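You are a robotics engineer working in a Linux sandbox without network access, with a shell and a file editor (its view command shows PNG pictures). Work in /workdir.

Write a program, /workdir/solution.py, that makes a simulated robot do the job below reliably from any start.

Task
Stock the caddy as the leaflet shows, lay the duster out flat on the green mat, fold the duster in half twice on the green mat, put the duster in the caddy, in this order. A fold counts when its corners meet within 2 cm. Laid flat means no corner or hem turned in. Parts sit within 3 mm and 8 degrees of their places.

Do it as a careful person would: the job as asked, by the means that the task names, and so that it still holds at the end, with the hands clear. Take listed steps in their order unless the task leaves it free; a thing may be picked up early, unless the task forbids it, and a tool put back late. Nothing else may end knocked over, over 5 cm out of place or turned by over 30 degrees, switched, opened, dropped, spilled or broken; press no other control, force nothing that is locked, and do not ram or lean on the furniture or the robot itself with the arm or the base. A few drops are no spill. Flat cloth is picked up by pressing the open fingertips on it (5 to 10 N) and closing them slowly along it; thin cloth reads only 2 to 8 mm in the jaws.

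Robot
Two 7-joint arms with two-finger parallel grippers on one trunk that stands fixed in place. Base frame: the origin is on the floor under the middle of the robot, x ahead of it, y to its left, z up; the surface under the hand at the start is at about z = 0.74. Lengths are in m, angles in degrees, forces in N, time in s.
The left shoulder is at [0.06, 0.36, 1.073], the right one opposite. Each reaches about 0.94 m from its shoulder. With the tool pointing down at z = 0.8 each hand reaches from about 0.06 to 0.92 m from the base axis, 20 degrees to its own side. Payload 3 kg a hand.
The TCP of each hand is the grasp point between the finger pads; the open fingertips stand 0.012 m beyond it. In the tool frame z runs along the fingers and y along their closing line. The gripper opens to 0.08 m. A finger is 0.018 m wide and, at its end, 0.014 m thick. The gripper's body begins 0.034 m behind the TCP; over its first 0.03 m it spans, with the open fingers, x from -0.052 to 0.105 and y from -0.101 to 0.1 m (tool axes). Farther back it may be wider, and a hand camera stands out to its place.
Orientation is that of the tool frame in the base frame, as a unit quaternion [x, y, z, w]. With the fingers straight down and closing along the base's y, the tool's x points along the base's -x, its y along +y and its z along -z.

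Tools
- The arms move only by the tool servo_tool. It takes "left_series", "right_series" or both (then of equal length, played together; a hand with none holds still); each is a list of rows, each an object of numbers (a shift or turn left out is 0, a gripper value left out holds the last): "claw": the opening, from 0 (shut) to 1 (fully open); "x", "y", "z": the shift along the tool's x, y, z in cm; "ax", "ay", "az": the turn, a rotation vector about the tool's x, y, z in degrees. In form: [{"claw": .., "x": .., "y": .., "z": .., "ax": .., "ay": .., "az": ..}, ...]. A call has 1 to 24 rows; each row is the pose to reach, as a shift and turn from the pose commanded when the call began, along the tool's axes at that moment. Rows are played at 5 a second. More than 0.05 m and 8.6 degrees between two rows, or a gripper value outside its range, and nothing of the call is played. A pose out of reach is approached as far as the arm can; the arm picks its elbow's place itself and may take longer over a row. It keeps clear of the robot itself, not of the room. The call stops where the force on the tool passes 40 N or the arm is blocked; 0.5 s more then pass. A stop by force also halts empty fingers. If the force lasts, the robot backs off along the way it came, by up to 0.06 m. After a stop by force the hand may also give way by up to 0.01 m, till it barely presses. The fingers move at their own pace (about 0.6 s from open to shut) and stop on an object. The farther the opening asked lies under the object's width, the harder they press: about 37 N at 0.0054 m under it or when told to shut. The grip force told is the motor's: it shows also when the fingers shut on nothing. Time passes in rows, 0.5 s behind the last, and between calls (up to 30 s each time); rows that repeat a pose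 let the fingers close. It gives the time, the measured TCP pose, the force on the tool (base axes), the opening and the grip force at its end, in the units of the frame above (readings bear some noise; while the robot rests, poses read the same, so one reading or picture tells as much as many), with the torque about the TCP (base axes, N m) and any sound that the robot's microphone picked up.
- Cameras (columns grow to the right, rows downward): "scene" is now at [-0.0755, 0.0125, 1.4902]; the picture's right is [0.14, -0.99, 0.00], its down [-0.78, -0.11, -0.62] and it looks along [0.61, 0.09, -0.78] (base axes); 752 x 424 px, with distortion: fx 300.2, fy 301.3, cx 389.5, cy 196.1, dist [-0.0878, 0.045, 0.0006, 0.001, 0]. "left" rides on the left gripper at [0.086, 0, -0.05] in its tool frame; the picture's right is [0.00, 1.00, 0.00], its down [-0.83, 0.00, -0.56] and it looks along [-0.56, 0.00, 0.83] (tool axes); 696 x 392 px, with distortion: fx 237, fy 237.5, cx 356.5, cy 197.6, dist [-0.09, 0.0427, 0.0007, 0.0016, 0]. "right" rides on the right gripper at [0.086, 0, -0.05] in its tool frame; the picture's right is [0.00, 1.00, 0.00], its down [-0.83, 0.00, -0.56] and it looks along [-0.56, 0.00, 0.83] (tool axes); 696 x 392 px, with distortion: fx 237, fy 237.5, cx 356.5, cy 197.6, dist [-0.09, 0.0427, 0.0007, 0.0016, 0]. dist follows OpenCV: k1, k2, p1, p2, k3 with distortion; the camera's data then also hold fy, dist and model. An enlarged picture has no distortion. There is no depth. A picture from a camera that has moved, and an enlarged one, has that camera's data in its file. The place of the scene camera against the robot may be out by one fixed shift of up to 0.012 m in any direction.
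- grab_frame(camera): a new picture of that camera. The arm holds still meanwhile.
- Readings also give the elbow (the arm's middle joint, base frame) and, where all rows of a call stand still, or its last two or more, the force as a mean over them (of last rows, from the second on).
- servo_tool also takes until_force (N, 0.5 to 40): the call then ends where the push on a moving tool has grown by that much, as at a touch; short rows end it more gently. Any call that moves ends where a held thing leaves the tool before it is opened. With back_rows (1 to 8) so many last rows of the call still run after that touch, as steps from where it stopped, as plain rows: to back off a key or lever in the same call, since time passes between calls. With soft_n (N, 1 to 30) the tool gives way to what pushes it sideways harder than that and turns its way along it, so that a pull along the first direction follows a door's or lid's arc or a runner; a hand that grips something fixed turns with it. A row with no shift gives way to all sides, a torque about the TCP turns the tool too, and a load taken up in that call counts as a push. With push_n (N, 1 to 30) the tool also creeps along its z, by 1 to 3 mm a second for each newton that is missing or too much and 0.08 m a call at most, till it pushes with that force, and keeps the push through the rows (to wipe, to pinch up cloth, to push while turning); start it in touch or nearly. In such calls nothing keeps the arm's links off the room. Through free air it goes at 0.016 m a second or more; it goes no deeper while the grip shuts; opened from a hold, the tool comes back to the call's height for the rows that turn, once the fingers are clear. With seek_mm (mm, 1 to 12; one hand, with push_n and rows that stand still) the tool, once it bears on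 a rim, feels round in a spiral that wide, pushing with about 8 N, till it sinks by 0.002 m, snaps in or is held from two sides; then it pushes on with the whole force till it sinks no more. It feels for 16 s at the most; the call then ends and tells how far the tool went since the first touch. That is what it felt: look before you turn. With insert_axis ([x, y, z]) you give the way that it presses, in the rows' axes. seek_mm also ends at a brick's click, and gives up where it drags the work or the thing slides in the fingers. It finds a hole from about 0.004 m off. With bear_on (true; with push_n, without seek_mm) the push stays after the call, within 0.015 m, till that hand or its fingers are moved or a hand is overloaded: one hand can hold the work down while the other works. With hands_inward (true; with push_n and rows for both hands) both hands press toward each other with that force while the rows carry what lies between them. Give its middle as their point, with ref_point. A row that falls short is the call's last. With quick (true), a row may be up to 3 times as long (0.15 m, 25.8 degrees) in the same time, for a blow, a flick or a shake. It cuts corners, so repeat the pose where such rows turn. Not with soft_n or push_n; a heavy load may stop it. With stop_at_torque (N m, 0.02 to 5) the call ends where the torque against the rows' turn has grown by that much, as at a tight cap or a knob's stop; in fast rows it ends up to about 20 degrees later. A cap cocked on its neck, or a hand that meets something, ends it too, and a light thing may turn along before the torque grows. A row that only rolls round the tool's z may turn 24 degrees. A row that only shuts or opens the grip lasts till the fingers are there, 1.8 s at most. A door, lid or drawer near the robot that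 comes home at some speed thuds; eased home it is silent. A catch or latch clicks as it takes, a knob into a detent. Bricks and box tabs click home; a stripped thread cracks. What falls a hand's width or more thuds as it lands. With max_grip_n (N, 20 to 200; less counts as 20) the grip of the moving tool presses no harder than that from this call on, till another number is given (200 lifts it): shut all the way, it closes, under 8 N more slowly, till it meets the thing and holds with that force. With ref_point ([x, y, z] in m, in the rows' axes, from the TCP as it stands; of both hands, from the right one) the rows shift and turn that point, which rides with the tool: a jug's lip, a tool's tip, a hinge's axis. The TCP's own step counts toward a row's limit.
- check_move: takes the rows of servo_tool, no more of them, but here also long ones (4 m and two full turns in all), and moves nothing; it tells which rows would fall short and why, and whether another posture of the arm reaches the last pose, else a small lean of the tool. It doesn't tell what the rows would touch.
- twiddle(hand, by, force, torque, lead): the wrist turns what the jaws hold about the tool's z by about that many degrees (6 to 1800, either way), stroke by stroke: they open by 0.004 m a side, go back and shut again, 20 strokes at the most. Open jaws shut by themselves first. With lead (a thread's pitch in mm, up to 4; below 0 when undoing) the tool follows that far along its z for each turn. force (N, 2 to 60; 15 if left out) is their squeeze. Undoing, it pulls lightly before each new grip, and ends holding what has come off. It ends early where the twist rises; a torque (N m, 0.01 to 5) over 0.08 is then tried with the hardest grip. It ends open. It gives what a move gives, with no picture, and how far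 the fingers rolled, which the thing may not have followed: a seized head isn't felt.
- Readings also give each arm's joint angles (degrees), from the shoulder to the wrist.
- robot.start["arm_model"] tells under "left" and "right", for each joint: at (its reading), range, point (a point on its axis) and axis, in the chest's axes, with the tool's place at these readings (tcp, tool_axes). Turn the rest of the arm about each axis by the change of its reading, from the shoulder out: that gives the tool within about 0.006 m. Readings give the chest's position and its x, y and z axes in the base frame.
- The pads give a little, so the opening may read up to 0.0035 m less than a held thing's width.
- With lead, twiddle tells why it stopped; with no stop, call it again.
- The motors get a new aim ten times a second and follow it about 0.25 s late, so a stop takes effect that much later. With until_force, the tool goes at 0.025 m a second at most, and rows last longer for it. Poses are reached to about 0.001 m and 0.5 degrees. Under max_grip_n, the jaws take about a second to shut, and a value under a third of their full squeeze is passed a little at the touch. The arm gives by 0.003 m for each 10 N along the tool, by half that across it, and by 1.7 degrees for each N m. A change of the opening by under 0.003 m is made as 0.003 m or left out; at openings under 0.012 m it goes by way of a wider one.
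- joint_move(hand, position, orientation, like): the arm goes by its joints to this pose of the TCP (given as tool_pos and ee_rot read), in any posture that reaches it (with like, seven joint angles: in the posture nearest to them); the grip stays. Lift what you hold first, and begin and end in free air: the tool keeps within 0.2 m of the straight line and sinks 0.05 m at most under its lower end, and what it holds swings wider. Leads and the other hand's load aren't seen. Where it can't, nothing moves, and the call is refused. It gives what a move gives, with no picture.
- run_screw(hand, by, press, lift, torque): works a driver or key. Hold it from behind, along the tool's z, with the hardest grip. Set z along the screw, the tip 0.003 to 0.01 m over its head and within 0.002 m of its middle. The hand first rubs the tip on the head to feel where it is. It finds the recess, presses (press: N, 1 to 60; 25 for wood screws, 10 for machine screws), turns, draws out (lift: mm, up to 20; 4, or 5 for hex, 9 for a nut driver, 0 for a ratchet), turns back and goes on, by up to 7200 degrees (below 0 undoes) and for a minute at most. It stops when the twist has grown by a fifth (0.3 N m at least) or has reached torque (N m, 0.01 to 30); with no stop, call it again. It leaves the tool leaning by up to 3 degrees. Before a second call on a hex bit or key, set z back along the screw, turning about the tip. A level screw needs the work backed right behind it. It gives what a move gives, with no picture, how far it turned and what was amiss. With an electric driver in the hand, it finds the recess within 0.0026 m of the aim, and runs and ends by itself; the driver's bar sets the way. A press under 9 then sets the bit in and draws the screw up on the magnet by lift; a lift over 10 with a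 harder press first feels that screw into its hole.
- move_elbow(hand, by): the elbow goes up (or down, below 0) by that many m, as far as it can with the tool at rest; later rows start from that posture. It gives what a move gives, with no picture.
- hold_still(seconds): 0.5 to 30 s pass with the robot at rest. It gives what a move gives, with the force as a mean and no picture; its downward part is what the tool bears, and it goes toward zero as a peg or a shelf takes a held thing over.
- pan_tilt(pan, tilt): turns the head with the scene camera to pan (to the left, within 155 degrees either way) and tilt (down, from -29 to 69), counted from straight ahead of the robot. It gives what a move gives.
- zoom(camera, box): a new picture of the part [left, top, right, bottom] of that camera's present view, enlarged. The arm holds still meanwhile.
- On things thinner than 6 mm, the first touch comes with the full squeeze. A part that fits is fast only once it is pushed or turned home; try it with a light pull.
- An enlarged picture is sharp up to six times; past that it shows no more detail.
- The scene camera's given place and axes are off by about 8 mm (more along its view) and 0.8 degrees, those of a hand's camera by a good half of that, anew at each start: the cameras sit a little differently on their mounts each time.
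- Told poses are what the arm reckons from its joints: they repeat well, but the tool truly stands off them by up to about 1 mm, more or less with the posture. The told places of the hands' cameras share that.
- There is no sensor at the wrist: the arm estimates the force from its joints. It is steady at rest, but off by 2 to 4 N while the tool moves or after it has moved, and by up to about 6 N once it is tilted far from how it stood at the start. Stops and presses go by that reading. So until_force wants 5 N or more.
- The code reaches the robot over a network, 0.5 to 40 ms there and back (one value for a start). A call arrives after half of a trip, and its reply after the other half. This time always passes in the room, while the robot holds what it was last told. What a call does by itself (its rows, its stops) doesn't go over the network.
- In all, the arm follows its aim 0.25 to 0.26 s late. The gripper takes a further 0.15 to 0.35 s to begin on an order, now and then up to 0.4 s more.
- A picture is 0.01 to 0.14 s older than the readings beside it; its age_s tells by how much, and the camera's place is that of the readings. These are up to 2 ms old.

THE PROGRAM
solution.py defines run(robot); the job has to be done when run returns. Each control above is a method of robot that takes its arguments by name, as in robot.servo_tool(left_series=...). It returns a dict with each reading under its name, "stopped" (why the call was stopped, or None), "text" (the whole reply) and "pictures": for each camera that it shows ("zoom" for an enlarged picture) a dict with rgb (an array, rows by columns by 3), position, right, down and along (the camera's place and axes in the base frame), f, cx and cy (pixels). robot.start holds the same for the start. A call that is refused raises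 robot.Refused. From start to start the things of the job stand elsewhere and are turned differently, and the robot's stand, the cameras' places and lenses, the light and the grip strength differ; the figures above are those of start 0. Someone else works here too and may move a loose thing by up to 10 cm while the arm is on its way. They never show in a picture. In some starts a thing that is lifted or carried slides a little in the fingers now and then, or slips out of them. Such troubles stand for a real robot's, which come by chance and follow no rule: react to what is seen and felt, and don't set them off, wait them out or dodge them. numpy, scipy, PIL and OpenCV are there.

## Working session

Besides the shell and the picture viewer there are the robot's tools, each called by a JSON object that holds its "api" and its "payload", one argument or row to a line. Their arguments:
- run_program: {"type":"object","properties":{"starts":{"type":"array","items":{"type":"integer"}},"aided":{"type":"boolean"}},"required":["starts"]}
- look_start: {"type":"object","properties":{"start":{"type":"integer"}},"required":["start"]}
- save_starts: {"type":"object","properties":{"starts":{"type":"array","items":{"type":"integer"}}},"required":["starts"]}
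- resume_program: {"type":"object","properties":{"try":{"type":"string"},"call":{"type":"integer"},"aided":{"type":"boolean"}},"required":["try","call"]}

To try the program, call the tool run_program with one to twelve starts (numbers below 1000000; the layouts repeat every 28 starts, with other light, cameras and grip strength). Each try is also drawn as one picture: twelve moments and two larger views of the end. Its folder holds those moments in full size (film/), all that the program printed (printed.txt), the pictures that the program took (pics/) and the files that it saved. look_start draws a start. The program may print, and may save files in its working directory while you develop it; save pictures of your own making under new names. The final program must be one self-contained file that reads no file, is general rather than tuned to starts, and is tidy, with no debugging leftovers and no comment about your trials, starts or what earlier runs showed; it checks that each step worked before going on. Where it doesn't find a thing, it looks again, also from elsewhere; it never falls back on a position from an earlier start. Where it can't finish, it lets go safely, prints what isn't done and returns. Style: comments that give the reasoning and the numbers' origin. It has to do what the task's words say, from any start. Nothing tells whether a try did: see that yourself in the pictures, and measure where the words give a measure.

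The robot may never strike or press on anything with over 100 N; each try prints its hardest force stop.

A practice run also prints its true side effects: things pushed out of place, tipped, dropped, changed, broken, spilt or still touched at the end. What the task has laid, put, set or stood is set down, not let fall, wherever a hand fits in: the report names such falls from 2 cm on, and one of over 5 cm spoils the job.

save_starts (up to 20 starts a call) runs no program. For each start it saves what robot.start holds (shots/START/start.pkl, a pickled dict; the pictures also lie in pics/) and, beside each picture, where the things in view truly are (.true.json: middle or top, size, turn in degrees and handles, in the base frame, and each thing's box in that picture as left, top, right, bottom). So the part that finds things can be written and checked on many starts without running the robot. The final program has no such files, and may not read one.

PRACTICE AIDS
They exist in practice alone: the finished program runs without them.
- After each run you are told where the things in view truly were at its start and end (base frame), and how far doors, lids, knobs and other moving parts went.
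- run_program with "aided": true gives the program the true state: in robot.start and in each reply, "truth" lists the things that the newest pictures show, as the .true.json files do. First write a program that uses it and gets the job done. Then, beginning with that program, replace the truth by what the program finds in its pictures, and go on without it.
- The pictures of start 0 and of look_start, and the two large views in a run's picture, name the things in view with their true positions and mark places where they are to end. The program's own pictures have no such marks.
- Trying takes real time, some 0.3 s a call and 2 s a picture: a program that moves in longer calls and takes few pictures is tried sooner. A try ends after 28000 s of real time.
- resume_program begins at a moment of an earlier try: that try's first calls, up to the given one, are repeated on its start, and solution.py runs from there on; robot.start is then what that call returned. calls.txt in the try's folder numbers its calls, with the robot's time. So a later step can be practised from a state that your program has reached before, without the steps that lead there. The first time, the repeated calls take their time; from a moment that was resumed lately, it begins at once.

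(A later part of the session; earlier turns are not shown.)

View /workdir/view/m.png

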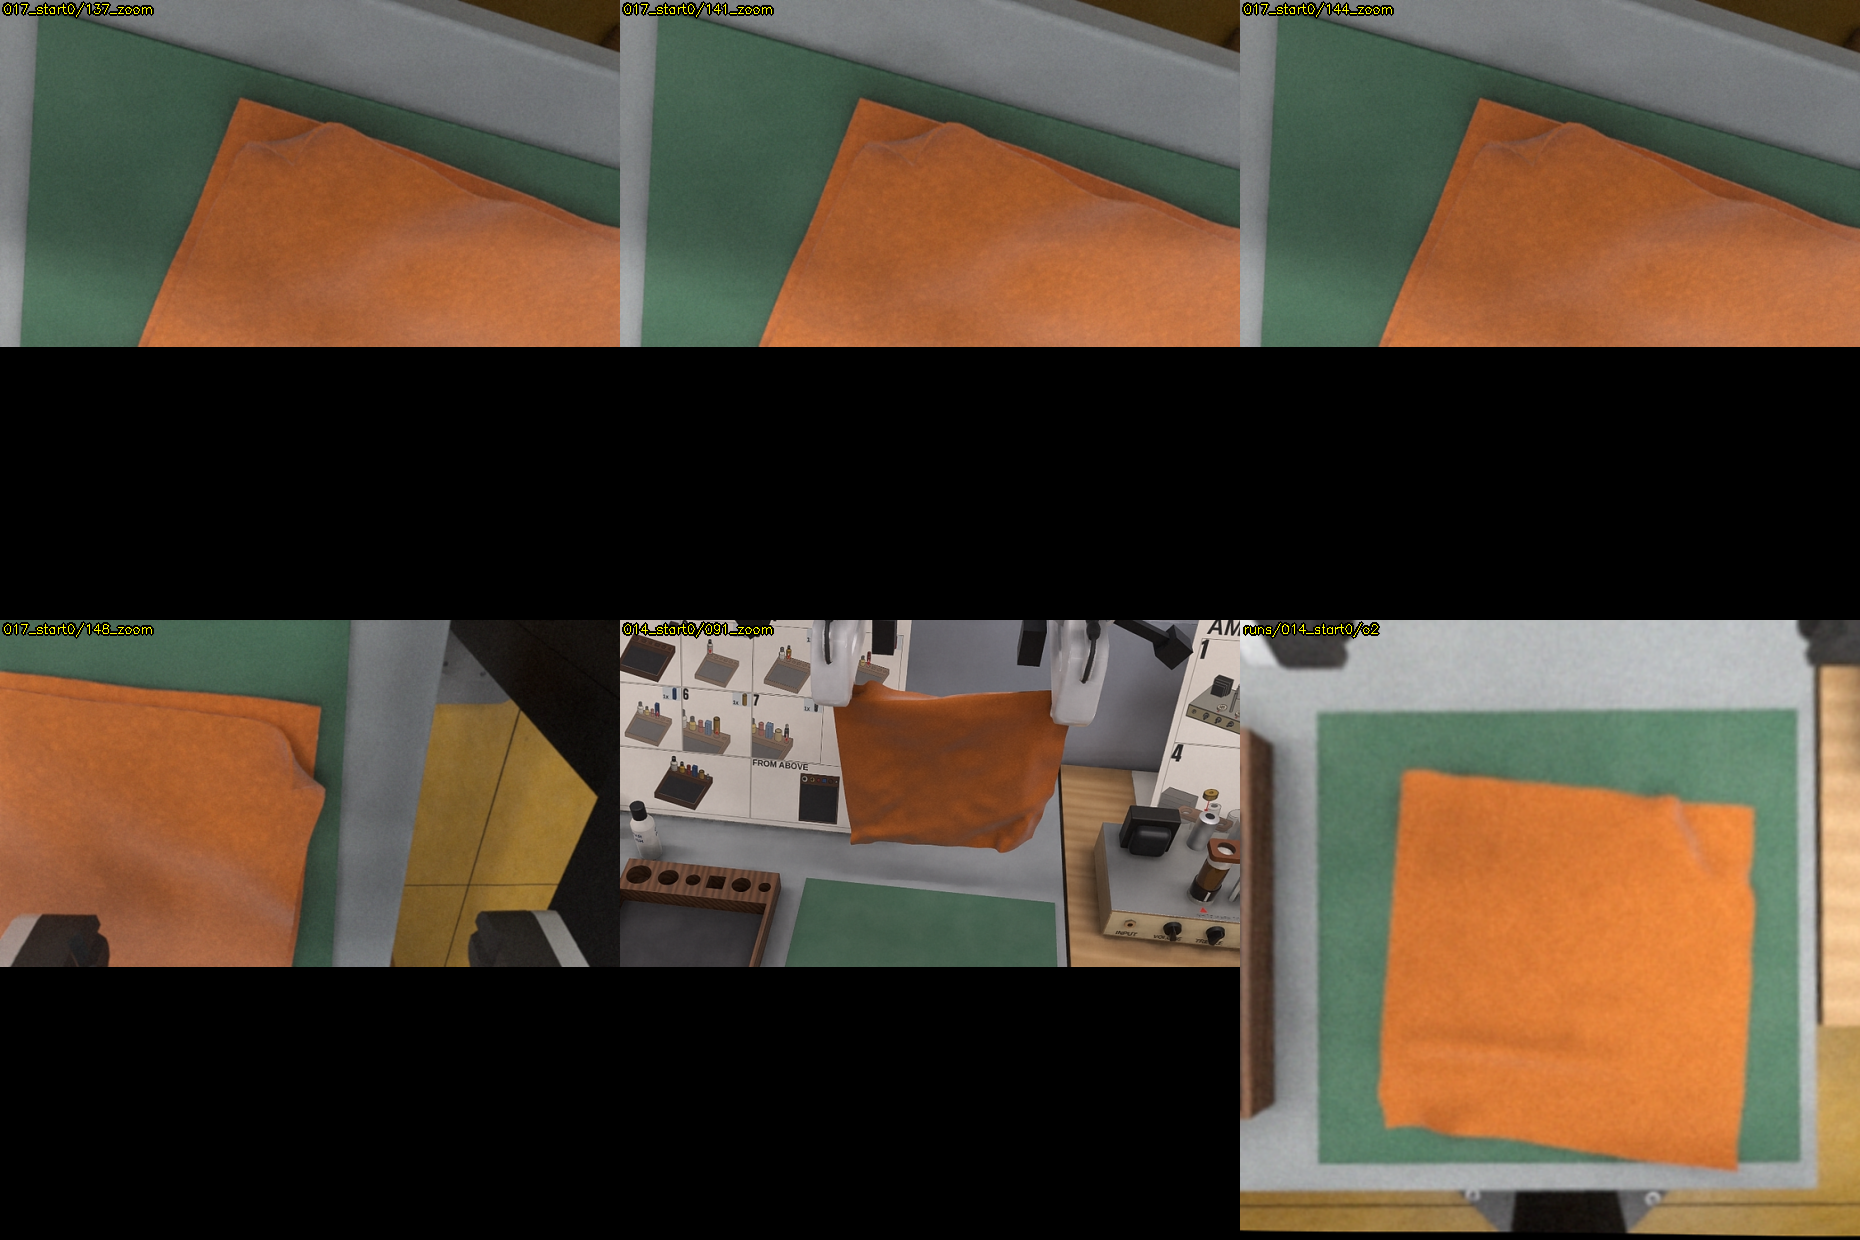

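```bash
cd /workdir && ls && ls dev runs view | head -100 && cat dev/xlib.py
```

```text
dev
layouts.txt
mont.py
pics
runs
shots
solution.py
start0
view
dev:
e1.py
e2.py
e3.py
e4.py
e5.py
e6.py
e7.py
e8.py
heaps.py
xlib.py

runs:
002_start1
004_start0
005_start0
006_start0
007_start0
008_start0
009_start0
010_start0
011_start0
012_start0
013_start0
014_start0
015_start0
016_start0
017_start0

view:
m.png
scenes0.png
scenes12.png
scenes24.png
import numpy as np, cv2, pickle, time, math
from scipy.spatial.transform import Rotation as Rot, Slerp
np.set_printoptions(precision=4, suppress=True, linewidth=200)
DOWN=np.diag([-1.,1.,-1.])
def rz(d): return Rot.from_euler('z',d,degrees=True).as_matrix()
def rax(ax,d):
    ax=np.array(ax,float); return Rot.from_rotvec(ax/np.linalg.norm(ax)*np.radians(d)).as_matrix()
def down(yaw): return rz(yaw)@DOWN
class Bot:
    def __init__(s,robot):
        s.r=robot; s.last=robot.start; s.truth=robot.start.get('truth'); s.t0=time.time()
        if 'left_tool_pos' not in s.last: s.call('hold_still',seconds=0.5)
    def call(s,name,**k):
        r=getattr(s.r,name)(**k)
        if 'left_tool_pos' in r: s.last=r
        if r.get('truth'): s.truth=r['truth']
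        if r.get('stopped'): print('   stopped:',name,r['stopped'])
        return r
    def pose(s,h): return np.array(s.last[h+'_tool_pos']), Rot.from_quat(s.last[h+'_ee_rot']).as_matrix()
    def thing(s,n):
        for t in s.truth or []:
            if t['name']==n: return t
    def state(s,h,tag=''):
        L=s.last; print(tag,'t',L['t'],'real %.0f'%(time.time()-s.t0),h,L[h+'_tool_pos'],'F',L[h+'_ft_force'],'w',L[h+'_width'],'g',L[h+'_grip_force'],'q',L[h+'_joint angles'])
    def play(s,tracks,**k):
        """tracks: hand -> list of (p,R,claw)"""
        n=max(len(v) for v in tracks.values())
        for i in range(0,n,24):
            a={}
            for h,tr in tracks.items():
                tr=tr+[tr[-1]]*(n-len(tr))
                p0,R0=s.pose(h); rows=[]
                for p,R,c in tr[i:i+24]:
                    d=R0.T@(np.array(p)-p0)*100; v=np.degrees(Rot.from_matrix(R0.T@R).as_rotvec())
                    row=dict(x=float(d[0]),y=float(d[1]),z=float(d[2]),ax=float(v[0]),ay=float(v[1]),az=float(v[2]))
                    if c is not None: row['claw']=float(c)
                    rows.append(row)
                a[h+'_series']=rows
            r=s.call('servo_tool',**a,**k)
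            if r.get('stopped'): break
        return r
    def go(s,step=0.045,turn=8.0,opts={},**ways):
        """ways: hand -> list of (p,R or None,claw) waypoints, equal in number"""
        cur={h:s.pose(h) for h in ways}; tr={h:[] for h in ways}
        for j in range(len(next(iter(ways.values())))):
            n=1; tg={}
            for h,w in ways.items():
                p,R,c=(list(w[j])+[None,None])[:3]
                p=cur[h][0] if p is None else np.array(p,float); R=cur[h][1] if R is None else R
                tg[h]=(p,R,c)
                n=max(n,math.ceil(np.linalg.norm(p-cur[h][0])/step),math.ceil(np.degrees(Rot.from_matrix(cur[h][1].T@R).magnitude())/turn))
            for h,(p,R,c) in tg.items():
                p0,R0=cur[h]; v=Rot.from_matrix(R0.T@R).as_rotvec()
                for i in range(1,n+1): tr[h].append((p0+(p-p0)*i/n,R0@Rot.from_rotvec(v*i/n).as_matrix(),c))
                cur[h]=(p,R)
        return s.play(tr,**opts)
    def pic(s,c): return s.call('grab_frame',camera=c)['pictures'][c]
    def zoom_at(s,c,pic,P,half):
        d=np.array(P)-pic['position']; z=d@pic['along']; x,y=d@pic['right']/z,d@pic['down']/z
        k=1+pic['dist'][0]*(x*x+y*y)+pic['dist'][1]*(x*x+y*y)**2
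        u,v=pic['cx']+pic['f']*x*k,pic['cy']+pic['f']*y*k; h=half*pic['f']/z
        H,W=pic['rgb'].shape[:2]
        return s.call('zoom',camera=c,box=[float(max(0,u-h)),float(max(0,v-h)),float(min(W,u+h)),float(min(H,v+h))])['pictures']['zoom']
    def duster(s,tag=''):
        t=s.thing('duster')
        print(tag,'duster',t and {k:v for k,v in t.items() if k not in('name','box')})
        return t
    def pinch(s,h,force=7,n=8,w0=None):
        w0=s.last[h+'_width']/0.08 if w0 is None else w0
        s.call('servo_tool',**{h+'_series':[dict(z=0.5*i) for i in range(1,7)]},until_force=5); s.state(h,'touch')
        r=s.call('servo_tool',**{h+'_series':[dict(claw=w0)]*2+[dict(claw=w0*(1-i/n)) for i in range(1,n+1)]+[dict(claw=0)]*3},push_n=force); s.state(h,'pinch')
        return r
def proj(p,P):
    d=np.atleast_2d(P)-p['position']; z=d@p['along']; x,y=d@p['right']/z,d@p['down']/z
    k1,k2,p1,p2,_=p.get('dist',[0]*5); r2=x*x+y*y; k=1+k1*r2+k2*r2*r2
    return np.c_[p['cx']+p['f']*(x*k+2*p1*x*y+p2*(r2+2*x*x)), p['cy']+p.get('fy',p['f'])*(y*k+p1*(r2+2*y*y)+2*p2*x*y)]
def rect(p,c,half=0.22,z=0.743,res=0.001):
    n=int(2*half/res); g=(np.arange(n)-(n-1)/2)*res
    X,Y=np.meshgrid(c[0]-g,c[1]-g,indexing='ij')
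    uv=proj(p,np.c_[X.ravel(),Y.ravel(),np.full(n*n,z)]).astype(np.float32).reshape(n,n,2)
    return cv2.remap(p['rgb'],uv[...,0],uv[...,1],cv2.INTER_LINEAR),X,Y
def outline(p,c,name=None):
    im,X,Y=rect(p,c); f=cv2.GaussianBlur(im.astype(np.float32),(0,0),1)
    m=((f[...,0]>1.45*f[...,1])&(f[...,0]>2*f[...,2])&(f[...,0]>90)).astype(np.uint8)
    m=cv2.morphologyEx(m,cv2.MORPH_OPEN,np.ones((3,3)))
    C=max(cv2.findContours(m,cv2.RETR_EXTERNAL,cv2.CHAIN_APPROX_NONE)[0],key=cv2.contourArea)[:,0]
    if name: cv2.imwrite(name,im[:,:,::-1])
    return np.c_[X[C[:,1],C[:,0]],Y[C[:,1],C[:,0]]]
def topview(b,h,c=(0.437,0.017),yaw=0,H=0.36):
    R=rz(yaw)@rax([0,1,0],24)@DOWN
    cam=np.array([c[0],c[1],0.742+H]); p=cam-R@np.array([0.086,0,-0.05])
    b.go(**{h:[(p,R,1.0)]}); return b.pic(h)
def unit(v): return np.array(v,float)/np.linalg.norm(v)
def cam_to(d):
    """tool down, tool x (camera side) along d"""
    return down(np.degrees(np.arctan2(-d[1],-d[0])))
def P3(p,z): return np.array([p[0],p[1],z])
def pinch2(b,hands,w0,force=7,n=6):
    b.call('servo_tool',**{h+'_series':[dict(claw=w0)]*3+[dict(claw=w0*(1-i/n)) for i in range(1,n+1)]+[dict(claw=0)]*2 for h in hands},push_n=force)
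    for h in hands: b.state(h,'pinch')
class Kin:
    def __init__(s,start,h):
        m=start['arm_model'][h]; c=np.array(start['chest position'])
        s.at=np.radians(m['at']); s.lim=np.radians(m['range']); s.pt=np.array(m['point'])+c
        s.ax=np.array(m['axis']); s.ax/=np.linalg.norm(s.ax,axis=1)[:,None]
        s.tcp=np.array(m['tcp'])+c; s.R0=Rot.from_matrix(np.array(m['tool_axes']).T).as_matrix()
        s.K=np.array([np.cross(np.eye(3),a) for a in s.ax])
    def fk(s,q):
        q=np.atleast_2d(q); n=len(q); R=np.tile(np.eye(3),(n,1,1)); t=np.zeros((n,3)); P=np.zeros((n,7,3)); A=np.zeros((n,7,3))
        for i in range(7):
            P[:,i]=R@s.pt[i]+t; A[:,i]=R@s.ax[i]; d=(q[:,i]-s.at[i])[:,None,None]
            R=R@(np.eye(3)+np.sin(d)*s.K[i]+(1-np.cos(d))*(s.K[i]@s.K[i])); t=P[:,i]-R@s.pt[i]
        return R@s.tcp+t,R@s.R0,P,A
    def ik(s,p,R,q,it=60):
        q=np.array(q,float); mid=s.lim.mean(1); half=(s.lim[:,1]-s.lim[:,0])/2
        for k in range(it):
            pp,RR,P,A=s.fk(q)
            e=np.c_[p-pp,0.3*Rot.from_matrix(R@RR.transpose(0,2,1)).as_rotvec()]
            J=np.concatenate([np.cross(A,pp[:,None]-P),0.3*A],2).transpose(0,2,1)
            u=(q-mid)/half; g=-(0.5*u**7+0.15*u*np.array([0,0,1,0,1,0,0]))*(k<it-15)
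            free=np.ones_like(q)
            for _ in range(2):
                Jf=J*free[:,None]; g=g*free
                dq=(Jf.transpose(0,2,1)@np.linalg.solve(Jf@Jf.transpose(0,2,1)+2e-4*np.eye(6),e[...,None]-Jf@g[...,None]))[...,0]+g
                free=free*~((np.abs(q-mid)>half-0.031)&(dq*u>0))
            dq/=np.maximum(1,np.abs(dq).max(1)/0.35)[:,None]
            q=np.clip(q+dq,s.lim[:,0]+0.03,s.lim[:,1]-0.03)
        return q,np.linalg.norm(e,axis=1)
    def best(s,p,R):
        seeds=np.radians([[a,10,b,120,c,50,d] for a in(-50,0,50) for b,c in((0,0),(50,30),(-50,-30)) for d in(-150,-45,60)])
        q,e=s.ik(np.array(p),R,seeds); u=(q-s.lim.mean(1))/((s.lim[:,1]-s.lim[:,0])/2)
        cost=(u**8).sum(1)/16+0.075*(u[:,2]**2+u[:,4]**2)+100*e
        i=np.argmin(cost); return np.degrees(q[i]),e[i]
def jump(b,h,p,R):
    if not hasattr(b,'kin'):
        st=b.r.start if 'arm_model' in b.r.start else pickle.load(open('/workdir/shots/0/start.pkl','rb'))
        b.kin={k:Kin(st,k) for k in('left','right')}
    q,e=b.kin[h].best(p,R)
    b.call('joint_move',hand=h,position=[float(x) for x in p],orientation=[float(x) for x in Rot.from_matrix(R).as_quat()],like=[float(x) for x in q])
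    print('jump',h,q.round(),'%.4f'%e,b.last[h+'_joint angles'])
def pinch1(b,h,w0,force=6,n=6):
    b.call('servo_tool',**{h+'_series':[dict(claw=w0)]*3+[dict(claw=w0*(1-i/n)) for i in range(1,n+1)]+[dict(claw=0)]*2},push_n=force)
    b.state(h,'pinch')
def corners(b): return np.array(b.thing('duster')['own_corners'])
def glide(b,speed=0.15,turn=35,hold=0,opts={},**ways):
    """eased path through waypoints (p,R)"""
    W={}
    for h,w in ways.items():
        L=[b.pose(h)]
        for x in w: L.append((L[-1][0] if x[0] is None else np.array(x[0],float), L[-1][1] if x[1] is None else x[1]))
        W[h]=L
    m=len(L)
    d=[max(max(np.linalg.norm(L[j+1][0]-L[j][0])/speed,np.degrees(Rot.from_matrix(L[j][1].T@L[j+1][1]).magnitude())/turn,1e-3) for L in W.values()) for j in range(m-1)]
    T=np.r_[0,np.cumsum(d)]; n=int(np.ceil(T[-1]*5))+3
    v=np.minimum(1,np.minimum(np.arange(1,n+1),np.arange(n,0,-1))/4); s=np.minimum(np.cumsum(v)/v.sum()*T[-1],T[-1])
    tr={}
    for h,L in W.items():
        P=np.array([x[0] for x in L]); Rs=Slerp(T,Rot.from_matrix([x[1] for x in L]))(s).as_matrix()
        tr[h]=[(np.array([np.interp(t,T,P[:,k]) for k in range(3)]),R,None) for t,R in zip(s,Rs)]
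        tr[h]+=[tr[h][-1]]*hold
    return b.play(tr,**opts)
def pinch3(b,h,w0,inward,force=5,n=5):
    """inner finger stays put: the tool slides inward while it closes"""
    p,R=b.pose(h); s=np.sign(R[:2,1]@inward)
    rows=[dict(claw=w0)]*3+[dict(claw=w0*(1-i/n),y=float(s*w0*4*(i-1)/n)) for i in range(1,n+1)]+[dict(claw=0,y=float(s*w0*4))]*2
    b.call('servo_tool',**{h+'_series':rows},push_n=force); b.state(h,'pinch')
def quad(O):
    P=cv2.convexHull((O*1000).astype(np.float32))
    r=cv2.boxPoints(cv2.minAreaRect(P))/1000; c=r.mean(0)
    return np.array([O[np.argmax(O@(unit(r[i]-r[i-1])+unit(r[i]-r[(i+1)%4])))] for i in range(4)])
def gaps(b,tag):
    K=corners(b); print(tag,'open',b.thing('duster')['lies_open'],'top',b.thing('duster')['top_z'],K.tolist(),'gaps',[int(1000*np.linalg.norm(K[i]-K[j])) for i in range(4) for j in range(i)])
```

```bash
cd /workdir && cat dev/e6.py; echo ------; cat dev/e7.py; echo -----; cat dev/e8.py; echo; cat layouts.txt | head -60
```

```text
def run(robot):
    b=Bot(robot); c=(0.437,0.017)
    b.pic('right'); K=corners(b)[:,:2]; print(K)
    src={'left':K[0],'right':K[1]}; dst={'left':K[3],'right':K[2]}
    e=unit(src['left']-src['right']); inw=np.array([-e[1],e[0]]); sg={'left':1,'right':-1}
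    w0=0.4; hold=0.020
    g={h:src[h]-sg[h]*e*0.016+unit(dst[h]-src[h])*(hold-w0*0.04) for h in src}
    b.go(**{h:[(P3(g[h],0.86),cam_to(sg[h]*e),w0)] for h in src})
    b.go(**{h:[(P3(g[h],0.757),None)] for h in src},step=0.03)
    for h in src: pinch3(b,h,w0,inw)
    b.pic('left'); b.pic('right'); b.duster()
    g={h:b.pose(h)[0][:2] for h in src}
    t={h:dst[h]-sg[h]*e*0.016-unit(dst[h]-src[h])*hold for h in src}
    prof=[(0.06,0.775),(0.3,0.815),(0.5,0.825),(0.7,0.81),(0.94,0.772),(1,0.759)]
    glide(b,speed=0.10,**{h:[(P3(g[h]+(t[h]-g[h])*s,z),None) for s,z in prof] for h in src}); b.pic('left'); b.pic('right'); b.duster()
    b.go(**{h:[(None,None,0.55)]*4 for h in src}); b.pic('left'); b.pic('right'); b.duster()
    glide(b,speed=0.08,**{h:[(P3(t[h]+inw*0.035,0.76),None),(P3(t[h]+inw*0.04,0.80),None),(P3(t[h],0.88),None)] for h in src})
    b.go(left=[([0.42,0.35,1.0],None)],right=[([0.4,-0.1,0.95],None)])
    P=topview(b,'right'); b.zoom_at('right',P,[0.37,0.0,0.742],0.14); b.duster(); b.state('right')
    K=corners(b); print('gaps',K[0]-K[3],K[1]-K[2])
------
def run(robot):
    b=Bot(robot); c=(0.437,0.017); h='right'
    P=b.pic('right'); K=corners(b)[:,:2]; Q=quad(outline(P,c)); print(Q)
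    Q=Q[np.argsort(Q[:,1])]; Lq=Q[2:][np.argsort(Q[2:,0])]; Rq=Q[:2][np.argsort(Q[:2,0])]
    off=K[3]-Lq[0]; print('offset',off); Lq+=off; Rq+=off
    src=Lq.mean(0); dst=Rq.mean(0); inw=unit(dst-src); e=unit(Lq[0]-Lq[1])
    w0=0.4; hold=0.020
    g=src+inw*(hold-w0*0.04)
    b.go(right=[(P3(g,0.86),cam_to(e),w0)]); b.go(right=[(P3(g,0.758),None)],step=0.03); b.pic(h)
    pinch3(b,h,w0,inw); b.pic(h); gaps(b,'pinched')
    g=b.pose(h)[0][:2]; t=dst-inw*hold
    prof=[(0.06,0.775),(0.3,0.815),(0.5,0.825)]
    glide(b,speed=0.10,right=[(P3(g+(t-g)*s,z),None) for s,z in prof]); b.pic(h); gaps(b,'mid')
    prof=[(0.7,0.815),(0.94,0.778),(1,0.762)]
    glide(b,speed=0.10,right=[(P3(g+(t-g)*s,z),None) for s,z in prof]); b.pic(h); gaps(b,'down')
    b.go(right=[(None,None,0.55)]*4); b.pic(h); gaps(b,'open')
    glide(b,speed=0.08,right=[(P3(t+inw*0.035,0.763),None),(P3(t+inw*0.04,0.80),None),(P3(t,0.88),None)])
    P=topview(b,'right'); b.zoom_at('right',P,[0.37,0.0,0.742],0.14); gaps(b,'end')
-----
def run(robot):
    b=Bot(robot); h='right'
    for i in range(3):
        b.pic(h); gaps(b,'t%.1f'%b.last['t']); b.call('hold_still',seconds=1)
    K=corners(b)
    b.go(right=[(P3(K[1][:2]+[0.03,0.0],0.80),cam_to([-1,-0.3]),1)])
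    for i in range(3):
        P=b.pic(h); gaps(b,'t%.1f'%b.last['t']); b.zoom_at(h,P,corners(b)[1],0.035); b.call('hold_still',seconds=1)
    b.go(right=[(P3(K[1][:2]+[0.0,0.03],0.78),cam_to([0,-1]),1)])
    P=b.pic(h); gaps(b,'t%.1f'%b.last['t']); b.zoom_at(h,P,corners(b)[1],0.035)

0 L [0.1335, 0.7729, 0.9862] R [0.5745, -0.0313, 0.9893] [8.0, 51.7] 300.2 237.0 237.0 (424, 752, 3) (392, 696, 3)
     brass slide {'centre': [0.368, 0.49, 0.77], 'size': [0.024, 0.024, 0.06], 'yaw': 4.0}
     caddy {'top': [0.422, 0.323, 0.746], 'size': [0.194, 0.19], 'yaw': 90.0}
     duster {'centre': [0.69, -0.06, 0.756], 'top_z': 0.801, 'own_corners': [[0.599, -0.012, 0.75], [0.599, -0.071, 0.744], [0.789, -0.057, 0.741], [0.726, 0.032, 0.745]], 'lies_open': 0.31}
     fret oil bottle {'centre': [0.646, 0.491, 0.777], 'size': [0.026, 0.026, 0.074], 'yaw': -171.0}
     graphite tube {'centre': [0.495, 0.454, 0.767], 'size': [0.015, 0.015, 0.054], 'yaw': -4.0}
     green mat {'top': [0.437, 0.017, 0.742], 'size': [0.34, 0.32], 'yaw': 90.0}
     guitar polish bottle {'centre': [0.616, 0.416, 0.785], 'size': [0.032, 0.032, 0.09], 'yaw': 46.0}
     soundhole humidifier {'centre': [0.541, 0.492, 0.777], 'size': [0.021, 0.021, 0.074], 'yaw': 73.0}
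     string wax stick {'centre': [0.29, 0.421, 0.774], 'size': [0.018, 0.018, 0.068], 'yaw': -73.0}
1 L [0.3809, 0.4359, 1.005] R [0.5629, 0.0179, 1.038] [18.8, 54.3] 330.7 237.0 237.0 (424, 752, 3) (392, 696, 3)
     brass slide {'centre': [0.287, 0.4, 0.77], 'size': [0.024, 0.024, 0.06], 'yaw': -102.0}
     caddy {'centre': [0.447, 0.323, 0.755], 'size': [0.21, 0.256, 0.03], 'yaw': -90.0}
     duster {'centre': [0.75, -0.026, 0.756], 'top_z': 0.801, 'own_corners': [[0.706, 0.028, 0.741], [0.672, -0.032, 0.746], [0.851, -0.085, 0.741], [0.789, 0.06, 0.743]], 'lies_open': 0.31}
     fret oil bottle {'centre': [0.529, 0.477, 0.777], 'size': [0.026, 0.026, 0.074], 'yaw': -50.0}
     graphite tube {'centre': [0.34, 0.468, 0.767], 'size': [0.015, 0.015, 0.054], 'yaw': 81.0}
     green mat {'top': [0.437, 0.017, 0.742], 'size': [0.34, 0.32], 'yaw': 90.0}
     guitar polish bottle {'centre': [0.617, 0.39, 0.785], 'size': [0.032, 0.032, 0.09], 'yaw': 44.0}
     pole piece {'centre': [0.547, 0.71, 0.76], 'size': [0.01, 0.01, 0.024], 'yaw': -90.0}
     soundhole humidifier {'centre': [0.582, 0.494, 0.777], 'size': [0.021, 0.021, 0.074], 'yaw': -107.0}
     string wax stick {'centre': [0.43, 0.481, 0.774], 'size': [0.018, 0.018, 0.068], 'yaw': 30.0}
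2 L [0.4178, 0.5265, 1.0139] R [0.4792, 0.077, 1.0467] [37.2, 57.8] 397.8 237.0 237.0 (424, 752, 3) (392, 696, 3)
     brass slide {'centre': [0.341, 0.575, 0.77], 'size': [0.024, 0.024, 0.06], 'yaw': 46.0}
     caddy {'centre': [0.447, 0.423, 0.755], 'size': [0.21, 0.256, 0.03], 'yaw': -90.0}
     duster {'centre': [0.748, 0.074, 0.76], 'top_z': 0.802, 'own_corners': [[0.673, 0.127, 0.741], [0.677, 0.07, 0.744], [0.845, 0.007, 0.741], [0.813, 0.14, 0.743]], 'lies_open': 0.29}
     fret oil bottle {'centre': [0.555, 0.57, 0.777], 'size': [0.026, 0.026, 0.074], 'yaw': -100.0}
     graphite tube {'centre': [0.292, 0.54, 0.767], 'size': [0.015, 0.015, 0.054], 'yaw': -44.0}
     green mat {'top': [0.437, 0.117, 0.742], 'size': [0.34, 0.32], 'yaw': 90.0}
     guitar polish bottle {'centre': [0.491, 0.599, 0.785], 'size': [0.032, 0.032, 0.09], 'yaw': -91.0}
     pole piece {'centre': [0.547, 0.777, 0.76], 'size': [0.01, 0.01, 0.024], 'yaw': -90.0}
     soundhole humidifier {'centre': [0.656, 0.535, 0.777], 'size': [0.021, 0.021, 0.074], 'yaw': -101.0}
     string wax stick {'centre': [0.615, 0.42, 0.774], 'size': [0.018, 0.018, 0.068], 'yaw': 86.0}
3 L [0.3381, 0.4534, 1.052] R [0.6045, 0.033, 1.0027] [25.6, 53.3] 309.1 237.0 237.0 (424, 752, 3) (392, 696, 3)
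     brass slide {'centre': [0.293, 0.61, 0.77], 'size': [0.024, 0.024, 0.06], 'yaw': -137.0}
     caddy {'centre': [0.447, 0.423, 0.755], 'size': [0.21, 0.256, 0.03], 'yaw': -90.0}
     duster {'centre': [0.708, 0.075, 0.754], 'top_z': 0.79, 'own_corners': [[0.655, 0.1, 0.741], [0.63, 0.028, 0.741], [0.818, 0.053, 0.741], [0.767, 0.169, 0.743]], 'lies_open': 0.32}
     fret oil bottle {'centre': [0.657, 0.544, 0.777], 'size': [0.026, 0.026, 0.074], 'yaw': 169.0}
     graphite tube {'centre': [0.574, 0.564, 0.767], 'size': [0.015, 0.015, 0.054], 'yaw': 92.0}
     green mat {'top': [0.437, 0.117, 0.742], 'size': [0.34, 0.32], 'yaw': 90.0}
     guitar polish bottle {'centre': [0.628, 0.478, 0.785], 'size': [0.032, 0.032, 0.09], 'yaw': -66.0}
     soundhole humidifier {'centre': [0.492, 0.576, 0.777], 'size': [0.021, 0.021, 0.074], 'yaw': 9.0}
     string wax stick {'centre': [0.637, 0.613, 0.774], 'size': [0.018, 0.018, 0.068], 'yaw': -113.0}
4 L [0.6591, -0.0348, 0.9935] R [0.4332, -0.4001, 1.0346] [-13.6, 50.8] 320.3 237.0 237.0 (424, 752, 3) (392, 696, 3)
     brass slide {'centre': [0.606, -0.001, 0.77], 'size': [0.024, 0.024, 0.06], 'yaw': -146.0}
     caddy {'centre': [0.686, -0.158, 0.755], 'size': [0.21, 0.256, 0.03], 'yaw': -135.0}
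     duster {'centre': [0.606, -0.615, 0.755], 'top_z': 0.798, 'own_corners': [[0.597, -0.523, 0.741], [0.53, -0.555, 0.751], [0.644, -0.711, 0.741], [0.686, -0.566, 0.743]], 'lies_open': 0.35}
     fret oil bottle {'centre': [0.832, -0.066, 0.777], 'size': [0.026, 0.026, 0.074], 'yaw': 44.0}
     graphite tube {'centre': [0.631, 0.032, 0.767], 'size': [0.015, 0.015, 0.054], 'yaw': -47.0}
     green mat {'top': [0.462, -0.368, 0.742], 'size': [0.34, 0.32], 'yaw': 45.0}
     guitar polish bottle {'centre': [0.793, 0.003, 0.785], 'size': [0.032, 0.032, 0.09], 'yaw': 98.0}
     pole piece {'centre': [1.007, 0.021, 0.76], 'size': [0.01, 0.01, 0.024], 'yaw': -135.0}
     soundhole humidifier {'centre': [0.817, -0.27, 0.777], 'size': [0.021, 0.021, 0.074], 'yaw': 14.0}
     string wax stick {'centre': [0.717, 0.066, 0.774], 'size': [0.018, 0.018, 0.068], 'yaw': -88.0}
5 L [0.2536, 0.7324, 1.0052] R [0.6196, 0.0221, 1.0371] [10.2, 51.8] 344.4 237.0 237.0 (424, 752, 3) (392, 696, 3)
     brass slide {'centre': [0.49, 0.474, 0.77], 'size': [0.024, 0.024, 0.06], 'yaw': -140.0}
     caddy {'top': [0.422, 0.323, 0.746], 'size': [0.194, 0.19], 'yaw': 90.0}
     duster {'centre': [0.684, -0.017, 0.754], 'top_z': 0.794, 'own_corners': [[0.626, 0.032, 0.741], [0.588, -0.039, 0.751], [0.789, -0.014, 0.741], [0.694, 0.076, 0.743]], 'lies_open': 0.34}
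     fret oil bottle {'centre': [0.626, 0.355, 0.777], 'size': [0.026, 0.026, 0.074], 'yaw': 111.0}
     graphite tube {'centre': [0.637, 0.48, 0.767], 'size': [0.015, 0.015, 0.054], 'yaw': -71.0}
     green mat {'top': [0.437, 0.017, 0.742], 'size': [0.34, 0.32], 'yaw': 90.0}
```

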